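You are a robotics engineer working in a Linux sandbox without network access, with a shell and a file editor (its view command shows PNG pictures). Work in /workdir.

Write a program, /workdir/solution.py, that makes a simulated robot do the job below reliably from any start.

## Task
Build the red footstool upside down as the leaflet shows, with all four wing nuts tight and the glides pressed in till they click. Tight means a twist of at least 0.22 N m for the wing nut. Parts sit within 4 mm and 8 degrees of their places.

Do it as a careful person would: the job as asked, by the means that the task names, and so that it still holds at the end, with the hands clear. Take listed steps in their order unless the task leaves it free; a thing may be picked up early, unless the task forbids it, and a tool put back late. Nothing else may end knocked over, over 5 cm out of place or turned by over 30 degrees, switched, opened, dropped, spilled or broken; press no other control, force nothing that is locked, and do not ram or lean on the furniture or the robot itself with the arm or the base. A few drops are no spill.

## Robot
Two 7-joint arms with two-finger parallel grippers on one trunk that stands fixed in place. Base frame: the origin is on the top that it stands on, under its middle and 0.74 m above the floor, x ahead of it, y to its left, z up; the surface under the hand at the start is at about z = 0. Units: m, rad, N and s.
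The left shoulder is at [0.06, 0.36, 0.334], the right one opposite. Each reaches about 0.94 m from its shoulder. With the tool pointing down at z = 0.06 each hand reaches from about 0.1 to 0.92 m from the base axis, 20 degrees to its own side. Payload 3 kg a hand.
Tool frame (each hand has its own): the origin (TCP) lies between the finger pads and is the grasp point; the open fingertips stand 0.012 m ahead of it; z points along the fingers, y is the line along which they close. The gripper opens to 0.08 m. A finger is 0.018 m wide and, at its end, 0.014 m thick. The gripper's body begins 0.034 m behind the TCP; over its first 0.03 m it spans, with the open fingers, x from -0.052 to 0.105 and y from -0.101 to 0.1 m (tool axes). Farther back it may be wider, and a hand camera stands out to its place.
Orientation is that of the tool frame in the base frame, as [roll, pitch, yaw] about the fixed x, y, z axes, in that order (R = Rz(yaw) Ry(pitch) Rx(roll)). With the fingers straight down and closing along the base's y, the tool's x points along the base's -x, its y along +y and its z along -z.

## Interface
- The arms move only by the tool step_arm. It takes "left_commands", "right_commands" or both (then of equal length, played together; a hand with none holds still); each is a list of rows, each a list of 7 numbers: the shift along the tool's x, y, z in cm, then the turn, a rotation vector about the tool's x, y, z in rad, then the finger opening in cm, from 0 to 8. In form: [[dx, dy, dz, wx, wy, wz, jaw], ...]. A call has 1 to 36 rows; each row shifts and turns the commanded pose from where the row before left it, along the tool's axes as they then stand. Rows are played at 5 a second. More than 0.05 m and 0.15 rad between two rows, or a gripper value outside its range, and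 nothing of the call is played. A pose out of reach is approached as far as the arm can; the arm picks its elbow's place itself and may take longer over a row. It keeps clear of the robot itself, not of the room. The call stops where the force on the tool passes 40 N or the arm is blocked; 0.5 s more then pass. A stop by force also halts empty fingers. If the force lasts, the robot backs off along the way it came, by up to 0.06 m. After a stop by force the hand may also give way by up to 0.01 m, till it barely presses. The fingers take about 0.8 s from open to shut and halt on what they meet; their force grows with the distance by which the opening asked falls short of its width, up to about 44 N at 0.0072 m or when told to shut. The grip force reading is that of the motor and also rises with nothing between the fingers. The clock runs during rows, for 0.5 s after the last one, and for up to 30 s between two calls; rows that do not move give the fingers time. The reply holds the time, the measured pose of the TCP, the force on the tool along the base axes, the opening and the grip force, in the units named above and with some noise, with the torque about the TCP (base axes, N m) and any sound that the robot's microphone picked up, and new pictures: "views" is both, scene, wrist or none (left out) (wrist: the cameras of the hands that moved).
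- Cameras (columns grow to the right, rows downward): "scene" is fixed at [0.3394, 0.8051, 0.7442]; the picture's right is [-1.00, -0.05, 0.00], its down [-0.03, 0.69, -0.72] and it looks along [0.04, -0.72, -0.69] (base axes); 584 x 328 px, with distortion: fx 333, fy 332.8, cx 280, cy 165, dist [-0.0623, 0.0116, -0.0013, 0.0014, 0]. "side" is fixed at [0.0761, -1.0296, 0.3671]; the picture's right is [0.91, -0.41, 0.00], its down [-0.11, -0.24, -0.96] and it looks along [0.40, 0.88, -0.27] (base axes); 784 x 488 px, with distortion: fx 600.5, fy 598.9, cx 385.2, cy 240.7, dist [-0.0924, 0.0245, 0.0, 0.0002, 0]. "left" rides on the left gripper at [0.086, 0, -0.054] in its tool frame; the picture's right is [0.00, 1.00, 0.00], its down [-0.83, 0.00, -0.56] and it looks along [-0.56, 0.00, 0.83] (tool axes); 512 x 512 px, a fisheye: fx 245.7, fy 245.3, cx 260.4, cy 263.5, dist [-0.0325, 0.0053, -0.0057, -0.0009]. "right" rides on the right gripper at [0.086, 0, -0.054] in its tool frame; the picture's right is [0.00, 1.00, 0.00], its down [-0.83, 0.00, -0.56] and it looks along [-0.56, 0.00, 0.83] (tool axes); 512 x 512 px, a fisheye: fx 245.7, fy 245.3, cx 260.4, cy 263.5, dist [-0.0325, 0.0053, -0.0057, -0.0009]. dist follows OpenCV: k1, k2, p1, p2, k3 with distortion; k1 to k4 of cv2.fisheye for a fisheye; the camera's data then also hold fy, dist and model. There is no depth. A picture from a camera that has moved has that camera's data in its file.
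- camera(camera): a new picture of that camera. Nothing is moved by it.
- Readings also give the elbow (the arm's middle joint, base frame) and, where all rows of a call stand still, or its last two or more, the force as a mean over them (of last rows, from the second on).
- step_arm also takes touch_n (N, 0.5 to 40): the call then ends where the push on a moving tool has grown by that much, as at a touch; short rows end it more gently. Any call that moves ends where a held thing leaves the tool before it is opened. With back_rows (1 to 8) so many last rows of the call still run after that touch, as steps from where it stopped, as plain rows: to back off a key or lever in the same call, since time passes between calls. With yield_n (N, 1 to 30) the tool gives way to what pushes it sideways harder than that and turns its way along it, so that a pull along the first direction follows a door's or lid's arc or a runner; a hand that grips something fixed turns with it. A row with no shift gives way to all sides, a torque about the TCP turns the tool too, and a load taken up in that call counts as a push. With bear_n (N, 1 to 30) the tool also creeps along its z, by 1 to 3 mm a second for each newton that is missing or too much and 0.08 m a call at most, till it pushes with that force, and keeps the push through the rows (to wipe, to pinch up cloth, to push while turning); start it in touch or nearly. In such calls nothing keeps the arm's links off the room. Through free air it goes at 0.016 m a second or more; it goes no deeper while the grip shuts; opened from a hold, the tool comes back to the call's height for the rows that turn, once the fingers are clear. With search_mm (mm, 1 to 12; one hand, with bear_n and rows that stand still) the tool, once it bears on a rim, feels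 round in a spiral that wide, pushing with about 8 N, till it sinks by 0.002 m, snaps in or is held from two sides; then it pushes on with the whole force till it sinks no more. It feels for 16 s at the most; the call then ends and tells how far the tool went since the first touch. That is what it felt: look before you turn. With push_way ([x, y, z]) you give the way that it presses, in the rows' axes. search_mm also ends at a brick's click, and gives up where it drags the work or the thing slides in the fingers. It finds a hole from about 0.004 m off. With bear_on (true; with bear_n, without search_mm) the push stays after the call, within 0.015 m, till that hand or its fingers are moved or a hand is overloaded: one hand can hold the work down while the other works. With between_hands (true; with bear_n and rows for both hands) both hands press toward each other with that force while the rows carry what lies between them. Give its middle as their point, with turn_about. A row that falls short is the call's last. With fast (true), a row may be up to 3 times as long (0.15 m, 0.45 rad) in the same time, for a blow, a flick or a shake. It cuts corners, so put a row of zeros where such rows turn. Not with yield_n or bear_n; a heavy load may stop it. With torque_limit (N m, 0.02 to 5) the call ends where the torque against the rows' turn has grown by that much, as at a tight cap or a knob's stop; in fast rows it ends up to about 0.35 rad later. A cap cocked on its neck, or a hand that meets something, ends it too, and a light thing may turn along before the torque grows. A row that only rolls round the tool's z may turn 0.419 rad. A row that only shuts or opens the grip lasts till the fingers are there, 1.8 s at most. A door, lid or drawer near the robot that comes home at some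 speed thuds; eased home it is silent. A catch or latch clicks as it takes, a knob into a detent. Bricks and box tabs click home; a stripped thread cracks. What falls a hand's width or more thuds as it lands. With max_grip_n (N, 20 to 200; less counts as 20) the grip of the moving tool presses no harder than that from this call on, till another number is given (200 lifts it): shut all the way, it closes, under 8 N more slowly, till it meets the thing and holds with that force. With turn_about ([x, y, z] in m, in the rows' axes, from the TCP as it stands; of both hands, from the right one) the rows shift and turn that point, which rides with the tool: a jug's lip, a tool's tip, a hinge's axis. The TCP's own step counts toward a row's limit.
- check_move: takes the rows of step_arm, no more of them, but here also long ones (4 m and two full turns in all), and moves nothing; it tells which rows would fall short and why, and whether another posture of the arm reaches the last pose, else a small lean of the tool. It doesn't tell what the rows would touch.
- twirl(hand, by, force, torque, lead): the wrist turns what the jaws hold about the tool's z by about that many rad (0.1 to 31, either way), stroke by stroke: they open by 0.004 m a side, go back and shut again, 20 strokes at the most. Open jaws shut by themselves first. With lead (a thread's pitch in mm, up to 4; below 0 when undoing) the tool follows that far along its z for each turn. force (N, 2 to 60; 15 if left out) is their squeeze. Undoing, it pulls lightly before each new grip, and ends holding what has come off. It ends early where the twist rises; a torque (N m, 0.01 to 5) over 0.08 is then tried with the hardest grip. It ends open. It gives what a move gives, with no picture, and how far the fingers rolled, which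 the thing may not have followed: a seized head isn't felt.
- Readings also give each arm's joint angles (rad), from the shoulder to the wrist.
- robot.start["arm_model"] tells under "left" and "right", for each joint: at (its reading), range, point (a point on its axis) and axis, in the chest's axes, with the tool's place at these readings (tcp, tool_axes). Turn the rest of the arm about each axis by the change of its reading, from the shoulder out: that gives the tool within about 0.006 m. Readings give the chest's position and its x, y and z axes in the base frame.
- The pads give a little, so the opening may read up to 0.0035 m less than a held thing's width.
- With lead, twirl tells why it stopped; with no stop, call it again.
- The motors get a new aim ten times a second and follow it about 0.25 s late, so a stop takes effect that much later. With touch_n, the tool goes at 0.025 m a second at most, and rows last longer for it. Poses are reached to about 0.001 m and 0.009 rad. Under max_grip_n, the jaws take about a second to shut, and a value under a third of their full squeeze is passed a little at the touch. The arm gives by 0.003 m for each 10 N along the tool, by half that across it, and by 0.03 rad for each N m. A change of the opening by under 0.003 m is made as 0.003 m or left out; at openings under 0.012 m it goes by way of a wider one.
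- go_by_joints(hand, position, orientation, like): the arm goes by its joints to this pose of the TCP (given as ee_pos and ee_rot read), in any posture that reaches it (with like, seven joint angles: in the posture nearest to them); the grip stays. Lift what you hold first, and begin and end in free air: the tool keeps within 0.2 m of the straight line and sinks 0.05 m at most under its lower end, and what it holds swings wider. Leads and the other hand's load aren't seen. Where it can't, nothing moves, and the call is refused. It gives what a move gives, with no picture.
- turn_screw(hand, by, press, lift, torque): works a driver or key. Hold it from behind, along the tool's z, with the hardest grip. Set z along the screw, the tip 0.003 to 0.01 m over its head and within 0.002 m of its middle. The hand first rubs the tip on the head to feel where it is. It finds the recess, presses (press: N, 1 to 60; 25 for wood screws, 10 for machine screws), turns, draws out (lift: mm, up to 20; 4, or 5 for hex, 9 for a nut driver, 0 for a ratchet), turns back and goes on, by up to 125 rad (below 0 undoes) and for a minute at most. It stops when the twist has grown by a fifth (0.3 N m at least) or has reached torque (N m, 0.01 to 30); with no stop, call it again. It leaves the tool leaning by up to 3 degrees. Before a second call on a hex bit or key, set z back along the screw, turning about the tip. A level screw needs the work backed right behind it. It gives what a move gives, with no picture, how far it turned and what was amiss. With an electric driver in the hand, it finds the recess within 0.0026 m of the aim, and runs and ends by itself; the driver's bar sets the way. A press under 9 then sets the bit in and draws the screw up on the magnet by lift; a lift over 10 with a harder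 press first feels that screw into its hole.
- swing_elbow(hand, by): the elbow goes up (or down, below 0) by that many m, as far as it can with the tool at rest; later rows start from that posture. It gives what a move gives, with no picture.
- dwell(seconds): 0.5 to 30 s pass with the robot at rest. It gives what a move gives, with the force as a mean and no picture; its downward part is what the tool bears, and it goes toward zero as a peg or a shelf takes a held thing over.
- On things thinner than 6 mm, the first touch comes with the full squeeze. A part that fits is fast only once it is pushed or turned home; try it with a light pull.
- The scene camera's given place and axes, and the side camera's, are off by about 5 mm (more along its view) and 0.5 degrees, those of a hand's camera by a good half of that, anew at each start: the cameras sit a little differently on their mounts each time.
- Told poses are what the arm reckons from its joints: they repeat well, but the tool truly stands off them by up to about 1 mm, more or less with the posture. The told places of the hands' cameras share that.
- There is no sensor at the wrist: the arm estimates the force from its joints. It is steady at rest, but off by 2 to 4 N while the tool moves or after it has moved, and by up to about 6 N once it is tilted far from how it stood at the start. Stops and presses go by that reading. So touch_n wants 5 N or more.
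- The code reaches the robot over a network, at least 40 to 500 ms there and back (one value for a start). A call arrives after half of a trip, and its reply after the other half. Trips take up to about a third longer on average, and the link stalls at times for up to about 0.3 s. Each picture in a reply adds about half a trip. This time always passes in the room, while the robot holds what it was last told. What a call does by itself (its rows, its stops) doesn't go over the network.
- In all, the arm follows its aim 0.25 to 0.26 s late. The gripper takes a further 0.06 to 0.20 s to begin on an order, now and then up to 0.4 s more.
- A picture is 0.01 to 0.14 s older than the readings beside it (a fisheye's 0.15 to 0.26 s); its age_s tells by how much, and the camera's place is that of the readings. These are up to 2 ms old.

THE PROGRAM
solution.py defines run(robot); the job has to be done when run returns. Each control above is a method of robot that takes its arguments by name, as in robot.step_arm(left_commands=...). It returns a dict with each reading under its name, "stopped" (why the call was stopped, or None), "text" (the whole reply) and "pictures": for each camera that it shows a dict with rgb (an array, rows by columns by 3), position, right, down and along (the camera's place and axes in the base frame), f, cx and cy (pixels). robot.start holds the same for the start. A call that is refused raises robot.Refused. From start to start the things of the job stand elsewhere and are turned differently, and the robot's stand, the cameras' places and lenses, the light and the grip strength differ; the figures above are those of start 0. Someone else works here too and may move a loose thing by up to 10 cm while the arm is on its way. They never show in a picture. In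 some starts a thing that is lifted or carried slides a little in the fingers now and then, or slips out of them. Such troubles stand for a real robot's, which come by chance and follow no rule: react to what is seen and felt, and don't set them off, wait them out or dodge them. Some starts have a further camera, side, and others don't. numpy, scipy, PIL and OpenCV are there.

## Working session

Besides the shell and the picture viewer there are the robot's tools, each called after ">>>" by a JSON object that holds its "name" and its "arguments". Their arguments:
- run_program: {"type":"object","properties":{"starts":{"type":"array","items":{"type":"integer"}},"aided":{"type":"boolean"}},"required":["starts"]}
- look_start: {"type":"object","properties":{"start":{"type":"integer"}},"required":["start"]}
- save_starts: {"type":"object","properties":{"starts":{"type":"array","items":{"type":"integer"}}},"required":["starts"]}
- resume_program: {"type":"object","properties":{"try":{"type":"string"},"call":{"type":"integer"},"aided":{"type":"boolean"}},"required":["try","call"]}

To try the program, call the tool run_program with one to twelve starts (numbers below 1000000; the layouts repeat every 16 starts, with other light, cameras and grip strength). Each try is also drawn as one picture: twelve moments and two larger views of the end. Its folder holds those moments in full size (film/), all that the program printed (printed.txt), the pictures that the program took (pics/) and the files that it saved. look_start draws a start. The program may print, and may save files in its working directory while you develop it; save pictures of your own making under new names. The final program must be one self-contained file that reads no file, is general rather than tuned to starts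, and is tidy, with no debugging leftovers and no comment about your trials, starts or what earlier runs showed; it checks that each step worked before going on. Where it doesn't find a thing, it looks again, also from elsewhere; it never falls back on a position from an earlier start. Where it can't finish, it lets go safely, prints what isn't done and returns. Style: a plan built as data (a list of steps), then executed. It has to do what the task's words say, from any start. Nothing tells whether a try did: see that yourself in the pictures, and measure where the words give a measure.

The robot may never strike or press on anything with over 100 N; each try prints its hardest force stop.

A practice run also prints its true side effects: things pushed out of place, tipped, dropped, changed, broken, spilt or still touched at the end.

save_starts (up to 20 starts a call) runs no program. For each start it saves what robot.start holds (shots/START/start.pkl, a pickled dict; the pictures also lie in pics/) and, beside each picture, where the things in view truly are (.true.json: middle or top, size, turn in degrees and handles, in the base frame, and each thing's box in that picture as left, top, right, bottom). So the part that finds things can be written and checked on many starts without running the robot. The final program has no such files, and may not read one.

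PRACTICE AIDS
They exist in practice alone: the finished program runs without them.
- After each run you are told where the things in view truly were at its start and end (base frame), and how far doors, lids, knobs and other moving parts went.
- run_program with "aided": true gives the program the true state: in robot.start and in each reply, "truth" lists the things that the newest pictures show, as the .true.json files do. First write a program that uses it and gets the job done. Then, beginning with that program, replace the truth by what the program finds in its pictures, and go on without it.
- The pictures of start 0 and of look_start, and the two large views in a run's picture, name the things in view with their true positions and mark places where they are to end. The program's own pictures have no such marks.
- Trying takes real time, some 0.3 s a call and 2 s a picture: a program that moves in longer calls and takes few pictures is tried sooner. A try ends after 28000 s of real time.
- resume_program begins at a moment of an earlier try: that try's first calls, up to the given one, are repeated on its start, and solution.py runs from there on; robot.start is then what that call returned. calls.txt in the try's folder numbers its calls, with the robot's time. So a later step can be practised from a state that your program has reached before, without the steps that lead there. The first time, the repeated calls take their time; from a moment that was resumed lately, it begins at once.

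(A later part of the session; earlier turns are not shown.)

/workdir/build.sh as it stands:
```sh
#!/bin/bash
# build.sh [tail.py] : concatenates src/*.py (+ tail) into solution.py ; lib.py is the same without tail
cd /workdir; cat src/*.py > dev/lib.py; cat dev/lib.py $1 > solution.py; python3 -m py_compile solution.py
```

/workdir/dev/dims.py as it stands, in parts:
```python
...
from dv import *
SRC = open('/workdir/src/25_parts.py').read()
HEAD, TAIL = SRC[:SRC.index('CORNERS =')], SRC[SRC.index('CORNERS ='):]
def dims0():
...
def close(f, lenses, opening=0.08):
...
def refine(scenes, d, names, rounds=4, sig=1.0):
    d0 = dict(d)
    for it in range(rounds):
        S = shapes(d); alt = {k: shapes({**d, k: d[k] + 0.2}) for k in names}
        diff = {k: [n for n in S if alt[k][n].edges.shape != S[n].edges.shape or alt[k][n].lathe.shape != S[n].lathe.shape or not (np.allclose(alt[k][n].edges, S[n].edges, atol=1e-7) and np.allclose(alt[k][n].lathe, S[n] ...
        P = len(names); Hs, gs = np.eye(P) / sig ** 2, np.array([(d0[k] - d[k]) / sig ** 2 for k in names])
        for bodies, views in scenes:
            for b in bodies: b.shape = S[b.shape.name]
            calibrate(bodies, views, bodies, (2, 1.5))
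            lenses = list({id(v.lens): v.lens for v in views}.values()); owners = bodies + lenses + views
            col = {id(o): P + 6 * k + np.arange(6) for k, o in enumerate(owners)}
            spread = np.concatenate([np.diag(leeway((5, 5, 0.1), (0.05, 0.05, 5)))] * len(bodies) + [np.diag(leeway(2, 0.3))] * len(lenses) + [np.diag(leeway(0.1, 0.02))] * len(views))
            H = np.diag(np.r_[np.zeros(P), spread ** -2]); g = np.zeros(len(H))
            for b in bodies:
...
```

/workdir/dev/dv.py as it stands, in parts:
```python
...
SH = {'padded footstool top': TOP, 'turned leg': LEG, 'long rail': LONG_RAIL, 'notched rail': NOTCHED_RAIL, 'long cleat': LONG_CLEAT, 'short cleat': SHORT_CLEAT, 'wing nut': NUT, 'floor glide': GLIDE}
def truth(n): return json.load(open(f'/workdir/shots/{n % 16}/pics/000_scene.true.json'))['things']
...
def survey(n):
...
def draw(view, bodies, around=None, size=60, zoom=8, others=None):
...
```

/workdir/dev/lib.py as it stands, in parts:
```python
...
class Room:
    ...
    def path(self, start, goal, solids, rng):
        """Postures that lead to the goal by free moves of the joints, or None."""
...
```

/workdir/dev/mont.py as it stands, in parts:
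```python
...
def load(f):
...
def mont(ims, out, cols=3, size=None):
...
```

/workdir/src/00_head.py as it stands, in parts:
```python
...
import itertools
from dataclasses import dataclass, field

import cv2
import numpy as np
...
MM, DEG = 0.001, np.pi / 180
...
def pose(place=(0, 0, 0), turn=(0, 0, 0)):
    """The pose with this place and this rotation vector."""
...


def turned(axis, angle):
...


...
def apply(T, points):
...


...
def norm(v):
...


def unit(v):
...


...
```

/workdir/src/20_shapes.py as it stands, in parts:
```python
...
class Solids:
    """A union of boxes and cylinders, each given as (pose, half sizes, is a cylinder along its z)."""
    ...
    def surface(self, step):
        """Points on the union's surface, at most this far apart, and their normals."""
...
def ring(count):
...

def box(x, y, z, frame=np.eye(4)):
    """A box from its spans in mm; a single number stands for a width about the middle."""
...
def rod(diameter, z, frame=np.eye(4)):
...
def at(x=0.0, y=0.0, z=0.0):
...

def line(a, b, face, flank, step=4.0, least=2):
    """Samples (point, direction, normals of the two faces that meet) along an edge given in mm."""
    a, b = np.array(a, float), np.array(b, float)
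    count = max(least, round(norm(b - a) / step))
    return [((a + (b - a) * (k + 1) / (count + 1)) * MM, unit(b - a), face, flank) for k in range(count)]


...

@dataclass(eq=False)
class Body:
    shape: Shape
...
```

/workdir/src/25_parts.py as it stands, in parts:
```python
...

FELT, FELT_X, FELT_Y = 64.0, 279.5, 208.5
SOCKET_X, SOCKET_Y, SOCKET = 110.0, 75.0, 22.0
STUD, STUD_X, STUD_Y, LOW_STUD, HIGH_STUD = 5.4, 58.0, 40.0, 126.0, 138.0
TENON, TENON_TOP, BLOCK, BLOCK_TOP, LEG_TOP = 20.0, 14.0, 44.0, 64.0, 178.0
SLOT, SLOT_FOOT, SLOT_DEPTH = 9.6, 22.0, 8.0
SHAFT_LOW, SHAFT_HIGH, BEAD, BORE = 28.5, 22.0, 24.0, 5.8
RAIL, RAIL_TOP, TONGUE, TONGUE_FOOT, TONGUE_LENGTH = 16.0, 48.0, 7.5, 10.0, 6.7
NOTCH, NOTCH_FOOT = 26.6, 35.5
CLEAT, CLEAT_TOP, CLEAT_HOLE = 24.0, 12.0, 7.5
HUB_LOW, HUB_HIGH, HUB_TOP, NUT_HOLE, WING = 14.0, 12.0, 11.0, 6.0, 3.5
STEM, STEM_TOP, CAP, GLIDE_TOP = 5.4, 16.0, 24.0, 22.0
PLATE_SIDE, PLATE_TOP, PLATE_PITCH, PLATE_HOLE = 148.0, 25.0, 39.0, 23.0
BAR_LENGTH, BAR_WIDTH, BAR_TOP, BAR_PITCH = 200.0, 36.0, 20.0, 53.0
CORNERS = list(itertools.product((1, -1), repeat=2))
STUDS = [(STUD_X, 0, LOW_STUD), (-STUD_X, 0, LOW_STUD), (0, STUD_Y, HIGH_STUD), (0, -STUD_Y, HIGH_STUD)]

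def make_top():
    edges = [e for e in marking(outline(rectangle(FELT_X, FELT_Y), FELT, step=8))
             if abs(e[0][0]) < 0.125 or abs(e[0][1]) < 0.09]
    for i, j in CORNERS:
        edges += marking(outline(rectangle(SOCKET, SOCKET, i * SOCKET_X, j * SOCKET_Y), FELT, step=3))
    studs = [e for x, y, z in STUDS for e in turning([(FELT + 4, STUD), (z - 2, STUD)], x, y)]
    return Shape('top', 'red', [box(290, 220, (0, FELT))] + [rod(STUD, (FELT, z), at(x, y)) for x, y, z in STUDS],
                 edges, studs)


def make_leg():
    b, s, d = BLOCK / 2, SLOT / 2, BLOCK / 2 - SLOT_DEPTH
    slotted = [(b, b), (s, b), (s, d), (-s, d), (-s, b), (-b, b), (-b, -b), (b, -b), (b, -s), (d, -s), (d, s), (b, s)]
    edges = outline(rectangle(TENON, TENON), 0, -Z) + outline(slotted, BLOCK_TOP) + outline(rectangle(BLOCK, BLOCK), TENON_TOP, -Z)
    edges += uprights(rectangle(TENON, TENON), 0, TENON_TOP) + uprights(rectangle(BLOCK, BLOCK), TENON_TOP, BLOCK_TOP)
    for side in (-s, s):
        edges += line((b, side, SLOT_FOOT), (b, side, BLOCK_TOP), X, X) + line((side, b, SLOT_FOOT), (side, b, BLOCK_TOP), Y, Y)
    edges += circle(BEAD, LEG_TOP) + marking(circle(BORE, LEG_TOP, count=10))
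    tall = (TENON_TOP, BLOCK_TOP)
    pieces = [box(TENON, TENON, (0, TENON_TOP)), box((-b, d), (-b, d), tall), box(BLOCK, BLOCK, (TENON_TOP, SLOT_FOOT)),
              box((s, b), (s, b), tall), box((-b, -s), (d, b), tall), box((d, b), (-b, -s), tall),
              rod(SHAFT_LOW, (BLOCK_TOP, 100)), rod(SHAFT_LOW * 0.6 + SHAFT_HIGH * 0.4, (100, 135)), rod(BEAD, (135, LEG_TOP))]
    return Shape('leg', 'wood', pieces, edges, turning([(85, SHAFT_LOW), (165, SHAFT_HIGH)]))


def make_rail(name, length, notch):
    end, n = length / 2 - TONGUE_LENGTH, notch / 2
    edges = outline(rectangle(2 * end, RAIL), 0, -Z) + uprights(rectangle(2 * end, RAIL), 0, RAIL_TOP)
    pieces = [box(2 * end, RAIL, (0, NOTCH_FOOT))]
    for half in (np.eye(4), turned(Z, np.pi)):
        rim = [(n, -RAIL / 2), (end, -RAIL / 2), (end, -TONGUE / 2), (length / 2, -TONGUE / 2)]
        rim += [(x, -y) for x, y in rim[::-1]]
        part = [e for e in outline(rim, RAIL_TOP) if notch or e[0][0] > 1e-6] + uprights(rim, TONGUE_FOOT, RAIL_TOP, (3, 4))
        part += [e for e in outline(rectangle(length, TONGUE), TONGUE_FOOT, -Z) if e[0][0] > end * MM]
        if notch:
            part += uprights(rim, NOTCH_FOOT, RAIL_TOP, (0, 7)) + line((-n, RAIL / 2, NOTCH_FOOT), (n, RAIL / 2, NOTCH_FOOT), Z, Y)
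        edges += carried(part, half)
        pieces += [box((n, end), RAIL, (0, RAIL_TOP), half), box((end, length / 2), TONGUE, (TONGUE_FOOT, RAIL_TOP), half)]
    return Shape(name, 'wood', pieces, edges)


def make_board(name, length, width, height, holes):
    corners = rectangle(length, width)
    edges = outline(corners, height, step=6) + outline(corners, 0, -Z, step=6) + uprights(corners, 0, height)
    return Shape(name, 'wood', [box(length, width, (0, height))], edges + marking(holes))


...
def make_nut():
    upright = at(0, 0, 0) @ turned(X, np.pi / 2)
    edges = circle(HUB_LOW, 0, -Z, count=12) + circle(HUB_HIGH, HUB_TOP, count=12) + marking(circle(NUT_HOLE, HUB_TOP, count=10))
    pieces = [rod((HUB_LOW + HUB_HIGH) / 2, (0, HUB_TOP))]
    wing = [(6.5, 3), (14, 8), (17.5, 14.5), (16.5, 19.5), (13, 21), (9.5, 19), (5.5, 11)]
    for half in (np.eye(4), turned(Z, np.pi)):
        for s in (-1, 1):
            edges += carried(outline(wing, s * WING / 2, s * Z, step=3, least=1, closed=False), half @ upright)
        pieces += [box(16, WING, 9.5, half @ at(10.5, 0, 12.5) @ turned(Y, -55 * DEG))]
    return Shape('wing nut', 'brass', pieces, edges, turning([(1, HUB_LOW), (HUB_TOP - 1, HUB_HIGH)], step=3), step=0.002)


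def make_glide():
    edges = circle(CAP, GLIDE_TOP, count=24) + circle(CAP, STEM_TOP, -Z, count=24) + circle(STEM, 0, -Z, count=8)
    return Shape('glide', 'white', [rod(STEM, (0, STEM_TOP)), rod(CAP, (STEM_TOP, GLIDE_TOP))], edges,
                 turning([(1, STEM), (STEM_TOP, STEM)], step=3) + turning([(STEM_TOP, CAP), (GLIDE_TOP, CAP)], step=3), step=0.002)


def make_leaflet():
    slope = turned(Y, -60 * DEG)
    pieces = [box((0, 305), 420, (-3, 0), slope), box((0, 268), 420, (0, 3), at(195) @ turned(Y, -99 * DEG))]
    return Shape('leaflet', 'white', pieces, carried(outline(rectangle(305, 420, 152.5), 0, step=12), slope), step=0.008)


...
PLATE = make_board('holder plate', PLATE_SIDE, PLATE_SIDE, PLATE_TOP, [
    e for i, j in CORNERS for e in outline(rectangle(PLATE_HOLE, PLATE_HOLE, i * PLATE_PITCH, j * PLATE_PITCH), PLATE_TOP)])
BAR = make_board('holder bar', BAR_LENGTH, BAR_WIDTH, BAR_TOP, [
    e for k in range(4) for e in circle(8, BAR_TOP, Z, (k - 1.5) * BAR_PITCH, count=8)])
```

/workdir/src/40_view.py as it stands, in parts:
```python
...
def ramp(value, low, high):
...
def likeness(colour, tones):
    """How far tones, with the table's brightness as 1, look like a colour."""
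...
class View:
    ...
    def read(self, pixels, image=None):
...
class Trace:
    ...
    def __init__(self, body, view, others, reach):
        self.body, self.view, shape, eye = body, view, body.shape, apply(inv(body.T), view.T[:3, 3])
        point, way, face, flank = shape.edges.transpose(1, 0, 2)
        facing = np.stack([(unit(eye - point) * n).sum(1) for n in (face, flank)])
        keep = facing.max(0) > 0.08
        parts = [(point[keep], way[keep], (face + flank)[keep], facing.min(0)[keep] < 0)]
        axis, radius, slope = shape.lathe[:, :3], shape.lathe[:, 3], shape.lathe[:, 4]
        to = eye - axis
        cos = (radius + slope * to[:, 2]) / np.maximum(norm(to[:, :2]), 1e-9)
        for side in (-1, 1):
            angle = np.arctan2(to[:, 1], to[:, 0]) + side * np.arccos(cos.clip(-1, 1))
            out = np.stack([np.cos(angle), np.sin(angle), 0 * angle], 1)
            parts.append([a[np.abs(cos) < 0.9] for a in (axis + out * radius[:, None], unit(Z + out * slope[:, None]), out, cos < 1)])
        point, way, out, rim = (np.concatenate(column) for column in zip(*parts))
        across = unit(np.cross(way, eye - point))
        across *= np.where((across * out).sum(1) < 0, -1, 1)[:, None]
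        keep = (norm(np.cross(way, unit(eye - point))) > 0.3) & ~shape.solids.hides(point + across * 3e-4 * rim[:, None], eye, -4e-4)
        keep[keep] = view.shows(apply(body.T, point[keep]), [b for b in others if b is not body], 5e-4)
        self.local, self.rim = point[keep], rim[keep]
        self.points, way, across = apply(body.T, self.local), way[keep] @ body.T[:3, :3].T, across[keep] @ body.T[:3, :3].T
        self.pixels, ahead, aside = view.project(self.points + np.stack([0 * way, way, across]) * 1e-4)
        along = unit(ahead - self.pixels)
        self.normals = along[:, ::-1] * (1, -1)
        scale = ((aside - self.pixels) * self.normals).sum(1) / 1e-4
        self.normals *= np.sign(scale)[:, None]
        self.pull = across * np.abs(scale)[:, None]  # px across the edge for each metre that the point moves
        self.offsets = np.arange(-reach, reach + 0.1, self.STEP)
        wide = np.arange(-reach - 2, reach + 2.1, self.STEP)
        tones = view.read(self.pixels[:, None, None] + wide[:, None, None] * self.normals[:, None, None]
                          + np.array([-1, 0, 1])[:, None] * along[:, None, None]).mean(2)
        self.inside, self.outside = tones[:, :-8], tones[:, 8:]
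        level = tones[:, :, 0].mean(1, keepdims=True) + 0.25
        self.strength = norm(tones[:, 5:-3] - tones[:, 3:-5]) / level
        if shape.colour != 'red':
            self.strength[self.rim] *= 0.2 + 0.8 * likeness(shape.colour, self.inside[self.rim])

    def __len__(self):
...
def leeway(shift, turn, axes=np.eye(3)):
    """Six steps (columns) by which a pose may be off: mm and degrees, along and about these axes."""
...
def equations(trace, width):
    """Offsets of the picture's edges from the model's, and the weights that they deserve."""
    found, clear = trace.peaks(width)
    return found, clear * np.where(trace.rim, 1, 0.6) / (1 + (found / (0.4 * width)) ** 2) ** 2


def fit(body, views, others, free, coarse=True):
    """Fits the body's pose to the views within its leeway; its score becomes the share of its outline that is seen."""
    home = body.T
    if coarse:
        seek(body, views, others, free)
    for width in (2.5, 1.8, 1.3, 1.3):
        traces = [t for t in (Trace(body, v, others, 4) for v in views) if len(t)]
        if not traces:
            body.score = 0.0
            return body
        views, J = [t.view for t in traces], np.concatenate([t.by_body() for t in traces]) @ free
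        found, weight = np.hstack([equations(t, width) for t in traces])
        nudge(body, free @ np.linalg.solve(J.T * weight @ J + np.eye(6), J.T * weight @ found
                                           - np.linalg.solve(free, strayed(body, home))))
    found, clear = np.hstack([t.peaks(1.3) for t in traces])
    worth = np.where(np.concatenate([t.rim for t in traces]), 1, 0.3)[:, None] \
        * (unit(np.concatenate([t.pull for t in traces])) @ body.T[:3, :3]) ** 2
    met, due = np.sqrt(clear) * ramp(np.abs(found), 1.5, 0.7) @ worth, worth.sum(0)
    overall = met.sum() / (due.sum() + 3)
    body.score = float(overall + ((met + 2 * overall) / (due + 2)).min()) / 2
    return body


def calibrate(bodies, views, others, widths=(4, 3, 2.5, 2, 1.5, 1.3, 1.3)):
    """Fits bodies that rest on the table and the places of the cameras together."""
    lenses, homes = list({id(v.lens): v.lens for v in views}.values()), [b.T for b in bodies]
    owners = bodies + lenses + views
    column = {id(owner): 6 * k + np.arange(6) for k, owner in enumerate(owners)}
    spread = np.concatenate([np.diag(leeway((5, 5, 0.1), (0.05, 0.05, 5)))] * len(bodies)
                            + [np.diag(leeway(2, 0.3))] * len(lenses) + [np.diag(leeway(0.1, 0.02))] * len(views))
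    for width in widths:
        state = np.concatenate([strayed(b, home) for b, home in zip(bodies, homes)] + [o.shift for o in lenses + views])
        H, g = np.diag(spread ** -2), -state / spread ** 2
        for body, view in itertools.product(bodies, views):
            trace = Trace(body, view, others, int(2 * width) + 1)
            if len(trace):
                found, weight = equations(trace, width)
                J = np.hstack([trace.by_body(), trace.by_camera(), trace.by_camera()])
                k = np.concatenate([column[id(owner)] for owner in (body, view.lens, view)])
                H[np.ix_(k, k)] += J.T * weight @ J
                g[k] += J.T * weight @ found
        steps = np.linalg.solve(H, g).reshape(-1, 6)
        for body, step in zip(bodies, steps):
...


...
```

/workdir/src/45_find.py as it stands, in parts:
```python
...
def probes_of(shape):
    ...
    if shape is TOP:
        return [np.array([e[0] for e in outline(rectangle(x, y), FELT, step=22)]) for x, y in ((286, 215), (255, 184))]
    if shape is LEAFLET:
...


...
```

View /workdir/pics/tmp.png

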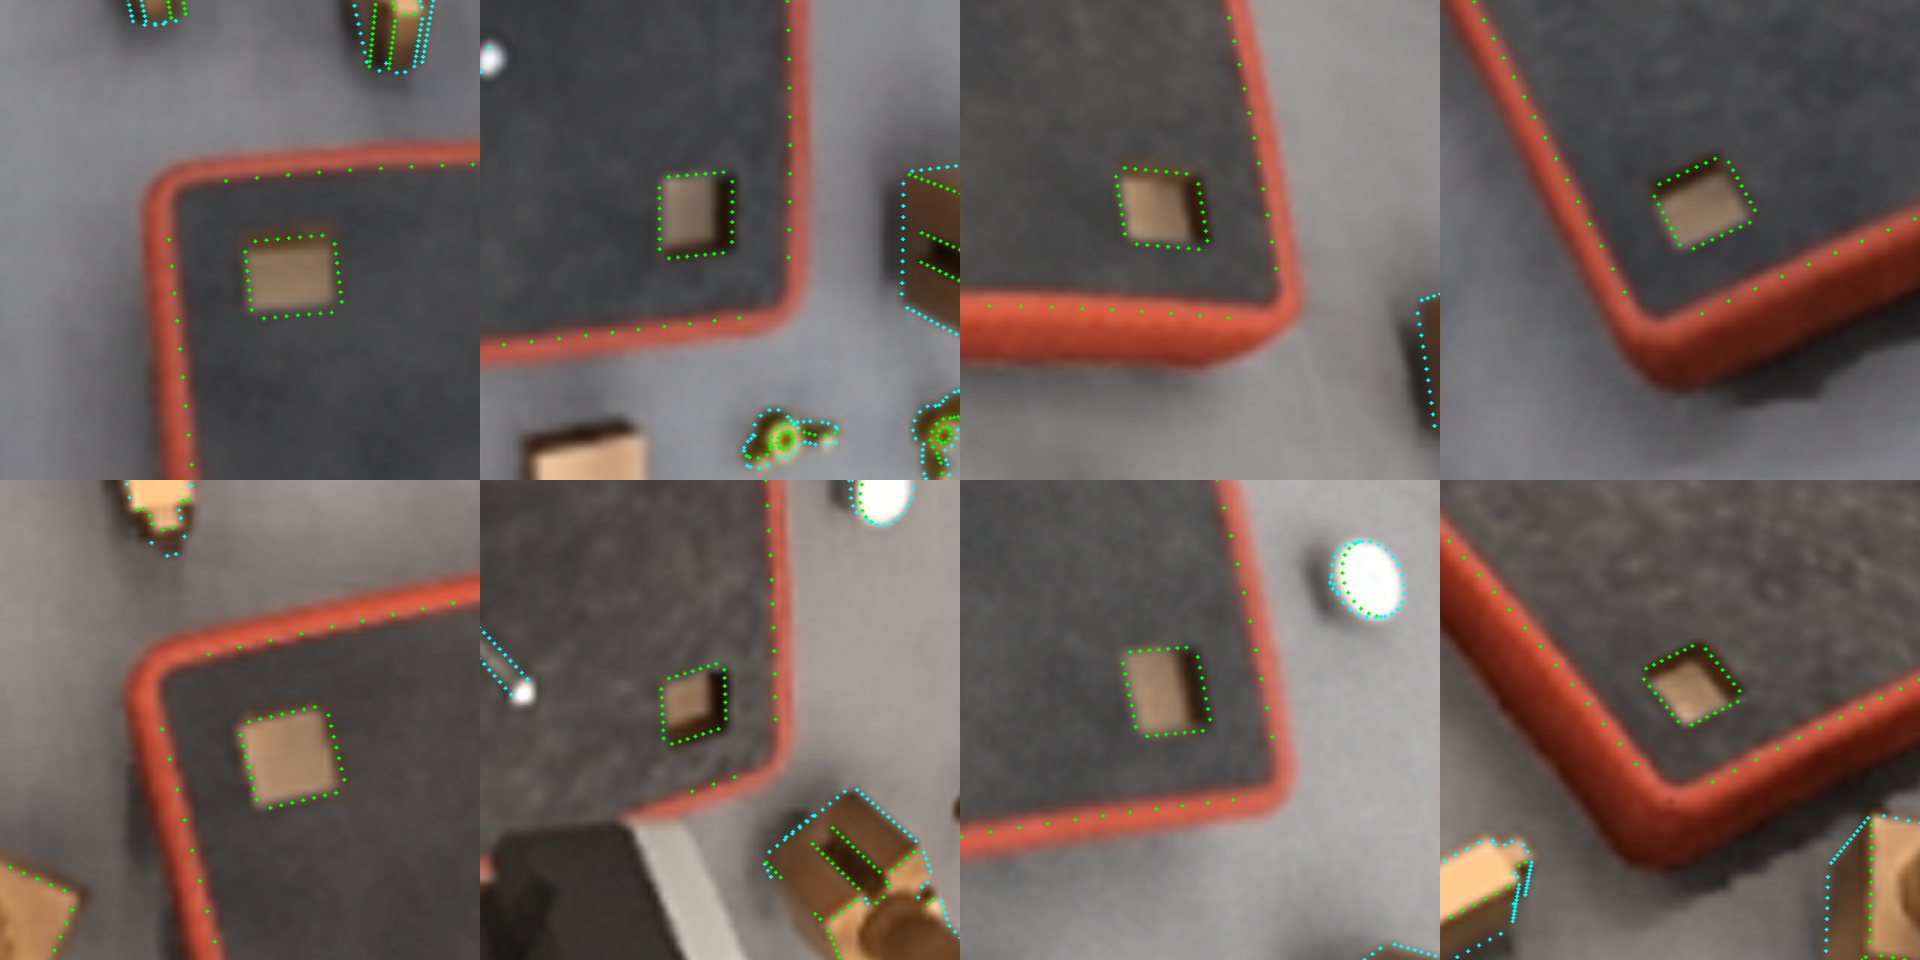

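```bash
cd /workdir && python3 - <<'E'
s=open('src/20_shapes.py').read()
a=s.index('def line('); b=s.index('@dataclass(eq=False)\nclass Body')
s=s[:a]+'''class Edge(NamedTuple):
    """A sample of an edge: the normals of the faces that meet there, the way out, and the colour on its inner side."""
    point: np.ndarray
    way: np.ndarray
    face: np.ndarray
    flank: np.ndarray
    out: np.ndarray
    colour: str = 'own'


class Girth(NamedTuple):
    """A sample of a round stretch, whose outline depends on where it is seen from."""
    point: np.ndarray
    axis: np.ndarray
    radius: float
    slope: float
    colour: str


def line(a, b, face, flank, step=4.0, least=2):
    """Samples along an edge given in mm."""
    a, b = np.array(a, float), np.array(b, float)
    count = max(least, round(norm(b - a) / step))
    return [Edge((a + (b - a) * (k + 1) / (count + 1)) * MM, unit(b - a), face, flank, face + flank) for k in range(count)]


def outline(corners, z, face=Z, step=4.0, least=2, closed=True):
    """The edges round a level face, its corners given anticlockwise."""
    corners = [np.array([*c, z], float) for c in corners]
    return [e for a, b in zip(corners, corners[1:] + corners[:closed])
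            for e in line(a, b, face, unit(np.cross(b - a, Z)), step, least)]


def uprights(corners, low, high, which=range(4)):
    """The upright edges of a prism at these of its corners."""
    corners = np.array([(*c, 0) for c in corners], float)
    flanks = unit(np.cross(np.roll(corners, -1, 0) - corners, Z))
    return [e for k in which for e in line(corners[k] + low * Z, corners[k] + high * Z, flanks[k - 1], flanks[k])]


def rectangle(width, depth, x=0.0, y=0.0):
    return [(x + i * width / 2, y + j * depth / 2) for i, j in ((1, 1), (-1, 1), (-1, -1), (1, -1))]


def circle(diameter, z, face=Z, x=0.0, y=0.0, count=16):
    return [Edge((out * diameter / 2 + (x, y, z)) * MM, np.cross(Z, out), face, out, face + out) for out in ring(count)]


def marking(edges, colour, side=1):
    """These edges as the rim of a hole or a patch of this colour in their first face."""
    return [e._replace(flank=e.face, out=side * e.flank, colour=colour) for e in edges]


def carried(edges, T):
    return [Edge(apply(T, e.point), *(T[:3, :3] @ v for v in e[1:5]), e.colour) for e in edges]


def turning(start, end, frame=np.eye(4), step=4.0, colour='own'):
    """Samples of a cone along the frame's z, from one (height, diameter) in mm to another."""
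    (z0, d0), (z1, d1), count = start, end, max(1, round((end[0] - start[0]) / step))
    return [Girth(apply(frame, Z * (z0 + s * (z1 - z0)) * MM), frame[:3, 2], (d0 + s * (d1 - d0)) * MM / 2,
                  (d1 - d0) / (z1 - z0) / 2, colour) for s in (np.arange(count) + 0.5) / count]


class Shape:
    """A kind of thing: its solids for collisions, and its edges and round stretches for the cameras."""

    def __init__(self, name, colour, pieces, edges=(), girths=(), step=0.004):
        self.name, self.colour, self.solids = name, colour, Solids(pieces)
        self.edges, self.girths = Edge(*map(np.array, zip(*edges))) if edges else None, None
        if girths:
            self.girths = Girth(*map(np.array, zip(*girths)))
        self.cloud, self.normals = self.solids.surface(step)
        self.middle = (self.cloud.min(0) + self.cloud.max(0)) / 2
        self.radius = norm(self.cloud - self.middle).max()

    def lines(self, eye):
        """The edges that face the eye: points, directions, ways out, whether on the outline, and inner colours."""
        e, g = self.edges, self.girths
        facing = np.stack([(unit(eye - e.point) * n).sum(1) for n in (e.face, e.flank)])
        rim = facing.min(0) < 0
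        colour = np.where(rim | (e.colour != 'own'), e.colour, 'any')
        parts = [[a[facing.max(0) > 0.08] for a in (e.point, e.way, e.out, rim, colour)]]
        if g is not None:
            above = ((eye - g.point) * g.axis).sum(1)
            aside = eye - g.point - above[:, None] * g.axis
            cos = ((g.radius + g.slope * above) / np.maximum(norm(aside), 1e-9)).clip(-1, 1)[:, None]
            for side in (-1, 1):
                out = unit(aside) * cos + side * np.cross(g.axis, unit(aside)) * np.sqrt(1 - cos ** 2)
                columns = g.point + out * g.radius[:, None], unit(g.axis + out * g.slope[:, None]), out, above < 9, g.colour
                parts.append([a[np.abs(cos[:, 0]) < 0.9] for a in columns])
        return [np.concatenate(column) for column in zip(*parts)]


'''+s[b:]
open('src/20_shapes.py','w').write(s)

s=open('src/00_head.py').read()
s=s.replace('from dataclasses import dataclass, field\n','from dataclasses import dataclass, field\nfrom typing import NamedTuple\n')
open('src/00_head.py','w').write(s)

s=open('src/25_parts.py').read()
s=s.replace("FELT, FELT_X, FELT_Y = 64.0, 279.5, 208.5\n","FELT, FELT_X, FELT_Y = 64.0, 279.5, 208.5\nCORD, CORD_X, CORD_Y, CORD_Z = 7.0, 142.0, 107.0, 64.0\n")
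a=s.index('def make_top'); b=s.index('def make_leg')
s=s[:a]+'''def make_top():
    edges = [e for e in marking(outline(rectangle(FELT_X, FELT_Y), FELT, step=8), 'red', -1)
             if abs(e.point[0]) < 0.125 or abs(e.point[1]) < 0.09]
    for i, j in CORNERS:
        edges += marking(outline(rectangle(SOCKET, SOCKET, i * SOCKET_X, j * SOCKET_Y), FELT, step=3), 'wood')
    pieces, girths = [box(288, 218, (0, FELT))], []
    for x, y, z in STUDS:
        pieces.append(rod(STUD, (FELT, z), at(x, y)))
        girths += turning((FELT + 4, STUD), (z - 2, STUD), at(x, y), colour='any')
    for s in (-1, 1):
        for frame, end in ((at(s * CORD_X, 0, CORD_Z) @ turned(X, np.pi / 2), CORD_Y),
                           (at(0, s * CORD_Y, CORD_Z) @ turned(Y, np.pi / 2), CORD_X)):
            pieces.append(rod(CORD, (-end, end), frame))
            girths += turning((15 - end, CORD), (end - 15, CORD), frame, step=8)
    return Shape('top', 'red', pieces, edges, girths)


'''+s[b:]
s=s.replace('''    for side in (-s, s):
        edges += line((b, side, SLOT_FOOT), (b, side, BLOCK_TOP), X, X) + line((side, b, SLOT_FOOT), (side, b, BLOCK_TOP), Y, Y)
''','''    for side, (face, across) in itertools.product((-1, 1), ((X, Y), (Y, X))):
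        foot = face * b + across * side * s
        edges += marking(line(foot + Z * SLOT_FOOT, foot + Z * BLOCK_TOP, face, across * side), 'dark')
''')
s=s.replace("marking(circle(BORE, LEG_TOP, count=10))","marking(circle(BORE, LEG_TOP, count=10), 'dark')")
s=s.replace("turning([(85, SHAFT_LOW), (165, SHAFT_HIGH)])","turning((85, SHAFT_LOW), (165, SHAFT_HIGH))")
s=s.replace("e[0][0] >","e.point[0] >")
s=s.replace("marking(holes)","marking(holes, 'dark')")
s=s.replace("marking(circle(NUT_HOLE, HUB_TOP, count=10))","marking(circle(NUT_HOLE, HUB_TOP, count=10), 'dark')")
s=s.replace("turning([(1, HUB_LOW), (HUB_TOP - 1, HUB_HIGH)], step=3)","turning((0, HUB_LOW), (HUB_TOP, HUB_HIGH), step=3)")
s=s.replace("turning([(1, STEM), (STEM_TOP, STEM)], step=3) + turning([(STEM_TOP, CAP), (GLIDE_TOP, CAP)], step=3)","turning((1, STEM), (STEM_TOP, STEM), step=3) + turning((STEM_TOP, CAP), (GLIDE_TOP, CAP), step=3)")
open('src/25_parts.py','w').write(s)

s=open('src/40_view.py').read()
a=s.index('        point, way, face, flank = shape.edges'); b=s.index('        across = unit(np.cross(way, eye - point))')
s=s[:a]+'        point, way, out, rim, colour = shape.lines(eye)\n'+s[b:]
s=s.replace("self.local, self.rim = point[keep], rim[keep]","self.local, self.rim, colour = point[keep], rim[keep], colour[keep]")
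s=s.replace('''        if shape.colour != 'red':
            self.strength[self.rim] *= 0.2 + 0.8 * likeness(shape.colour, self.inside[self.rim])
''','''        for name in set(colour) - {'any'}:
            inside, outside = self.inside[colour == name], self.outside[colour == name]
            if name == 'dark':
                proper = ramp((outside[..., 0] + 0.05) / (inside[..., 0] + 0.05), 1.0, 1.15)
            else:
                inside, outside = (likeness(shape.colour if name == 'own' else name, t) for t in (inside, outside))
                proper = inside * (1 - 0.6 * outside)
            self.strength[colour == name] *= 0.15 + 0.85 * proper
        self.firm = np.where(colour == 'any', 0.5, 1.0)
''')
s=s.replace("clear * np.where(trace.rim, 1, 0.6) /","clear * trace.firm /")
s=s.replace("np.where(np.concatenate([t.rim for t in traces]), 1, 0.3)[:, None]","np.concatenate([t.firm ** 2 for t in traces])[:, None]")
s=s.replace("np.diag(leeway(2, 0.3))","np.diag(leeway(4, 0.3))")
open('src/40_view.py','w').write(s)

s=open('src/45_find.py').read()
s=s.replace("e[0] for e in outline","e.point for e in outline")
open('src/45_find.py','w').write(s)

s=open('dev/dims.py').read()
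a=s.index("        diff = {k:"); b=s.index("        P = len(names)")
s=s[:a]+'''        def sig_(x): return np.concatenate([x.edges.point.ravel()] + ([x.girths.point.ravel(), x.girths.radius] if x.girths else []))
        diff = {k: [n for n in S if sig_(alt[k][n]).shape != sig_(S[n]).shape or not np.allclose(sig_(alt[k][n]), sig_(S[n]), atol=1e-7)] for k in names}
'''+s[b:]
s=s.replace("leeway(2, 0.3)","leeway(4, 0.3)")
open('dev/dims.py','w').write(s)
E
./build.sh; cat > /tmp/a.py <<'E'
import sys, glob; sys.path.insert(0,'/workdir/dev')
from dims import *
def scene(n):
    views, lenses = survey(n)
    bodies=[Body(SH[t['name']], pose((*t['centre'][:2],0), Z*t['yaw']*DEG)) for t in truth(n) if t['tilt']==0 and t['foot_top_z'][0]==0]
    for nm,T,sc in pickle.load(open(f'/workdir/data/found{n}.pkl','rb')):
        for s in (PLATE,BAR):
            if nm==s.name and T[2,2]>0.9999 and sc>0.55: bodies.append(Body(s,T))
    calibrate(bodies, views, bodies)
    if n==0:
        views += [close(f, lenses) for f in sorted(glob.glob('/workdir/runs/003_start0/*.pkl')) if 'top_c' not in f]
        calibrate(bodies, views, bodies)
    return bodies, views
sc=[scene(n) for n in (0,14,11,13,4)]
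d=dims0()
names='FELT FELT_X FELT_Y CORD CORD_X CORD_Y CORD_Z SOCKET_X SOCKET_Y SOCKET STUD TENON_TOP BLOCK_TOP SLOT SHAFT_LOW SHAFT_HIGH BEAD BORE TONGUE TONGUE_LENGTH NOTCH NOTCH_FOOT CLEAT_HOLE RAIL CLEAT BLOCK LEG_TOP RAIL_TOP CLEAT_TOP STEM_TOP CAP GLIDE_TOP PLATE_SIDE PLATE_TOP PLATE_PITCH PLATE_HOLE BAR_LENGTH BAR_WIDTH BAR_TOP BAR_PITCH'.split()
d=refine(sc,d,names,4,2.5)
B,views=sc[4]
mont([draw(views[k],B,apply(B[0].T,p),40,6) for k,p in ((6,(0.12,0.085,0.064)),(6,(-0.12,-0.085,0.064)),(3,(-0.12,-0.085,0.064)),(5,(0.12,0.085,0.064)))]+[draw(views[1],B,B[-2].middle,60,4),draw(views[5],B,B[-2].middle,60,4),draw(views[1],B,B[-1].middle,60,4),draw(views[1],B,B[-3].middle,20,12)],'/workdir/pics/tmp.png',4)
E
time OMP_NUM_THREADS=1 python3 /tmp/a.py
```

```text
FELT 64.0->66.55(0.14), FELT_X 279.5->279.50(2.50), FELT_Y 208.5->208.50(2.50), CORD 7.0->8.06(0.27), CORD_X 142.0->140.62(0.10), CORD_Y 107.0->105.71(0.10), CORD_Z 64.0->64.26(0.25), SOCKET_X 110.0->109.88(0.07), SOCKET_Y 75.0->75.02(0.06), SOCKET 22.0->21.59(0.09), STUD 5.4->5.09(0.14), TENON_TOP 14.0->13.11(0.18), BLOCK_TOP 64.0->62.18(0.16), SLOT 9.6->9.49(0.19), SHAFT_LOW 28.5->28.49(0.17), SHAFT_HIGH 22.0->21.46(0.21), BEAD 24.0->24.36(0.11), BORE 5.8->5.34(0.11), TONGUE 7.5->7.32(0.10), TONGUE_LENGTH 6.7->6.72(0.06), NOTCH 26.6->26.72(0.16), NOTCH_FOOT 35.5->34.95(0.16), CLEAT_HOLE 7.5->7.36(0.11), RAIL 16.0->15.79(0.05), CLEAT 24.0->24.11(0.07), BLOCK 44.0->43.45(0.07), LEG_TOP 178.0->177.82(0.13), RAIL_TOP 48.0->47.11(0.08), CLEAT_TOP 12.0->11.27(0.15), STEM_TOP 16.0->18.88(0.49), CAP 24.0->23.51(0.27), GLIDE_TOP 22.0->19.11(0.39), PLATE_SIDE 148.0->149.39(0.10), PLATE_TOP 25.0->20.42(0.14), PLATE_PITCH 39.0->39.02(0.05), PLATE_HOLE 23.0->22.75(0.09), BAR_LENGTH 200.0->199.61(0.29), BAR_WIDTH 36.0->35.85(0.13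), BAR_TOP 20.0->17.82(0.18), BAR_PITCH 53.0->53.58(0.15)
real	1m30.731s
user	1m29.593s
sys	0m1.088s
```

View /workdir/pics/tmp.png

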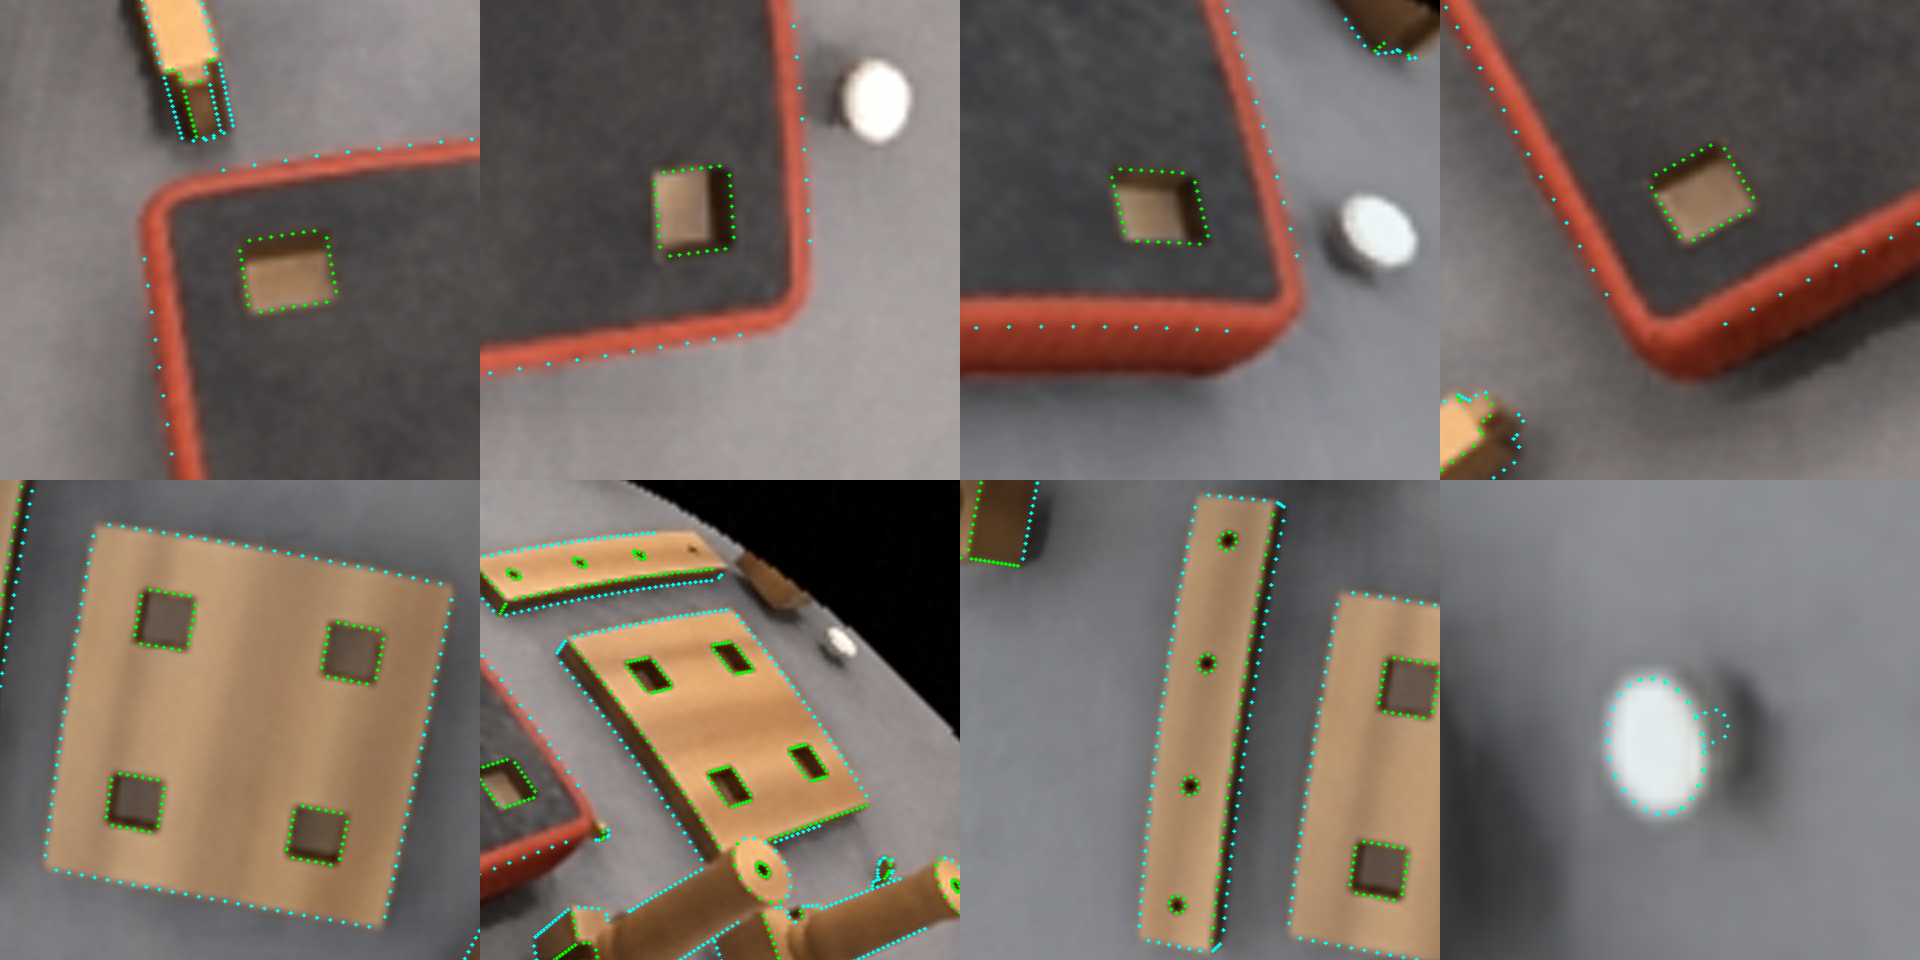

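```bash
cd /workdir && python3 - <<'E'
s=open('src/25_parts.py').read()
a=s.index('FELT, FELT_X'); b=s.index('CORNERS =')
s=s[:a]+'''FELT, FELT_X, FELT_Y, FELT_RIM = 66.0, 278.0, 207.0, 67.0
CORD, CORD_X, CORD_Y, CORD_Z = 8.0, 140.6, 105.7, 64.3
SOCKET_X, SOCKET_Y, SOCKET = 110.0, 75.0, 21.7
STUD, STUD_X, STUD_Y, LOW_STUD, HIGH_STUD = 5.2, 58.0, 40.0, 126.0, 138.0
TENON, TENON_TOP, BLOCK, BLOCK_TOP, LEG_TOP = 20.0, 13.5, 44.0, 62.5, 178.0
SLOT, SLOT_FOOT, SLOT_DEPTH = 9.5, 21.0, 8.0
SHAFT_LOW, SHAFT_HIGH, BEAD, BORE = 28.5, 21.5, 24.3, 5.5
RAIL, RAIL_TOP, TONGUE, TONGUE_FOOT, TONGUE_LENGTH = 16.0, 47.6, 7.4, 10.0, 6.7
NOTCH, NOTCH_FOOT = 26.6, 35.3
CLEAT, CLEAT_TOP, CLEAT_HOLE = 24.0, 11.8, 7.4
HUB_LOW, HUB_HIGH, HUB_TOP, NUT_HOLE, WING = 14.0, 12.0, 11.0, 6.0, 3.5
STEM, STEM_TOP, CAP, CAP_FACE, FACE_TOP, GLIDE_TOP = 5.4, 15.0, 24.0, 23.5, 20.0, 22.0
PLATE_SIDE, PLATE_TOP, PLATE_PITCH, PLATE_HOLE = 149.5, 20.5, 39.0, 22.8
BAR_LENGTH, BAR_WIDTH, BAR_TOP, BAR_PITCH = 200.0, 36.0, 18.0, 53.5
'''+s[b:]
s=s.replace("rectangle(FELT_X, FELT_Y), FELT, step=8","rectangle(FELT_X, FELT_Y), FELT_RIM, step=8")
s=s.replace("            pieces.append(rod(CORD, (-end, end), frame))\n","")
s=s.replace("box(288, 218, (0, FELT))","box(286, 216, (0, FELT))")
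s=s.replace("            girths += turning((15 - end, CORD), (end - 15, CORD), frame, step=8)","            girths += turning((15 - end, CORD), (end - 15, CORD), frame, step=8)")
a=s.index('def make_glide'); b=s.index('def make_leaflet')
s=s[:a]+'''def make_glide():
    edges = marking(circle(CAP_FACE, FACE_TOP, count=32), 'white') + circle(CAP, STEM_TOP, -Z, count=12) + circle(STEM, 0, -Z, count=6)
    pieces = [rod(STEM, (0, STEM_TOP)), rod(CAP, (STEM_TOP, FACE_TOP - 0.5)), rod(CAP - 10, (STEM_TOP, GLIDE_TOP))]
    return Shape('glide', 'white', pieces, edges, turning((1, STEM), (STEM_TOP, STEM)), step=0.002)


'''+s[b:]
open('src/25_parts.py','w').write(s)
E
./build.sh; sed -i "s/^names=.*/names='FELT FELT_X FELT_Y FELT_RIM CORD CORD_X CORD_Y CORD_Z SOCKET CAP_FACE FACE_TOP STEM_TOP'.split()/" /tmp/a.py
sed -i "s/^mont.*/mont([draw(views[k],B,apply(B[0].T,p),40,6) for k,p in ((6,(0.12,0.085,0.064)),(6,(-0.12,-0.085,0.064)),(3,(-0.12,-0.085,0.064)),(5,(0.12,0.085,0.064)))]+[draw(sc[0][1][k],[],p,20,12) for k,p in ((12,(0.31,0.39,0.01)),(12,(0.209,0.258,0.01)),(13,(0.31,0.39,0.01)),(14,(0.31,0.39,0.01)))],'\/workdir\/pics\/tmp.png',4)/" /tmp/a.py; time OMP_NUM_THREADS=1 python3 /tmp/a.py
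```

```text
FELT 66.0->66.97(0.13), FELT_X 278.0->274.97(0.13), FELT_Y 207.0->205.07(0.11), FELT_RIM 67.0->67.21(0.12), CORD 8.0->7.96(0.26), CORD_X 140.6->140.65(0.10), CORD_Y 105.7->105.74(0.10), CORD_Z 64.3->64.74(0.23), SOCKET 21.7->21.59(0.09), CAP_FACE 23.5->23.57(0.22), FACE_TOP 20.0->19.29(0.30), STEM_TOP 15.0->19.36(0.58)
real	0m57.258s
user	0m56.945s
sys	0m0.304s
```

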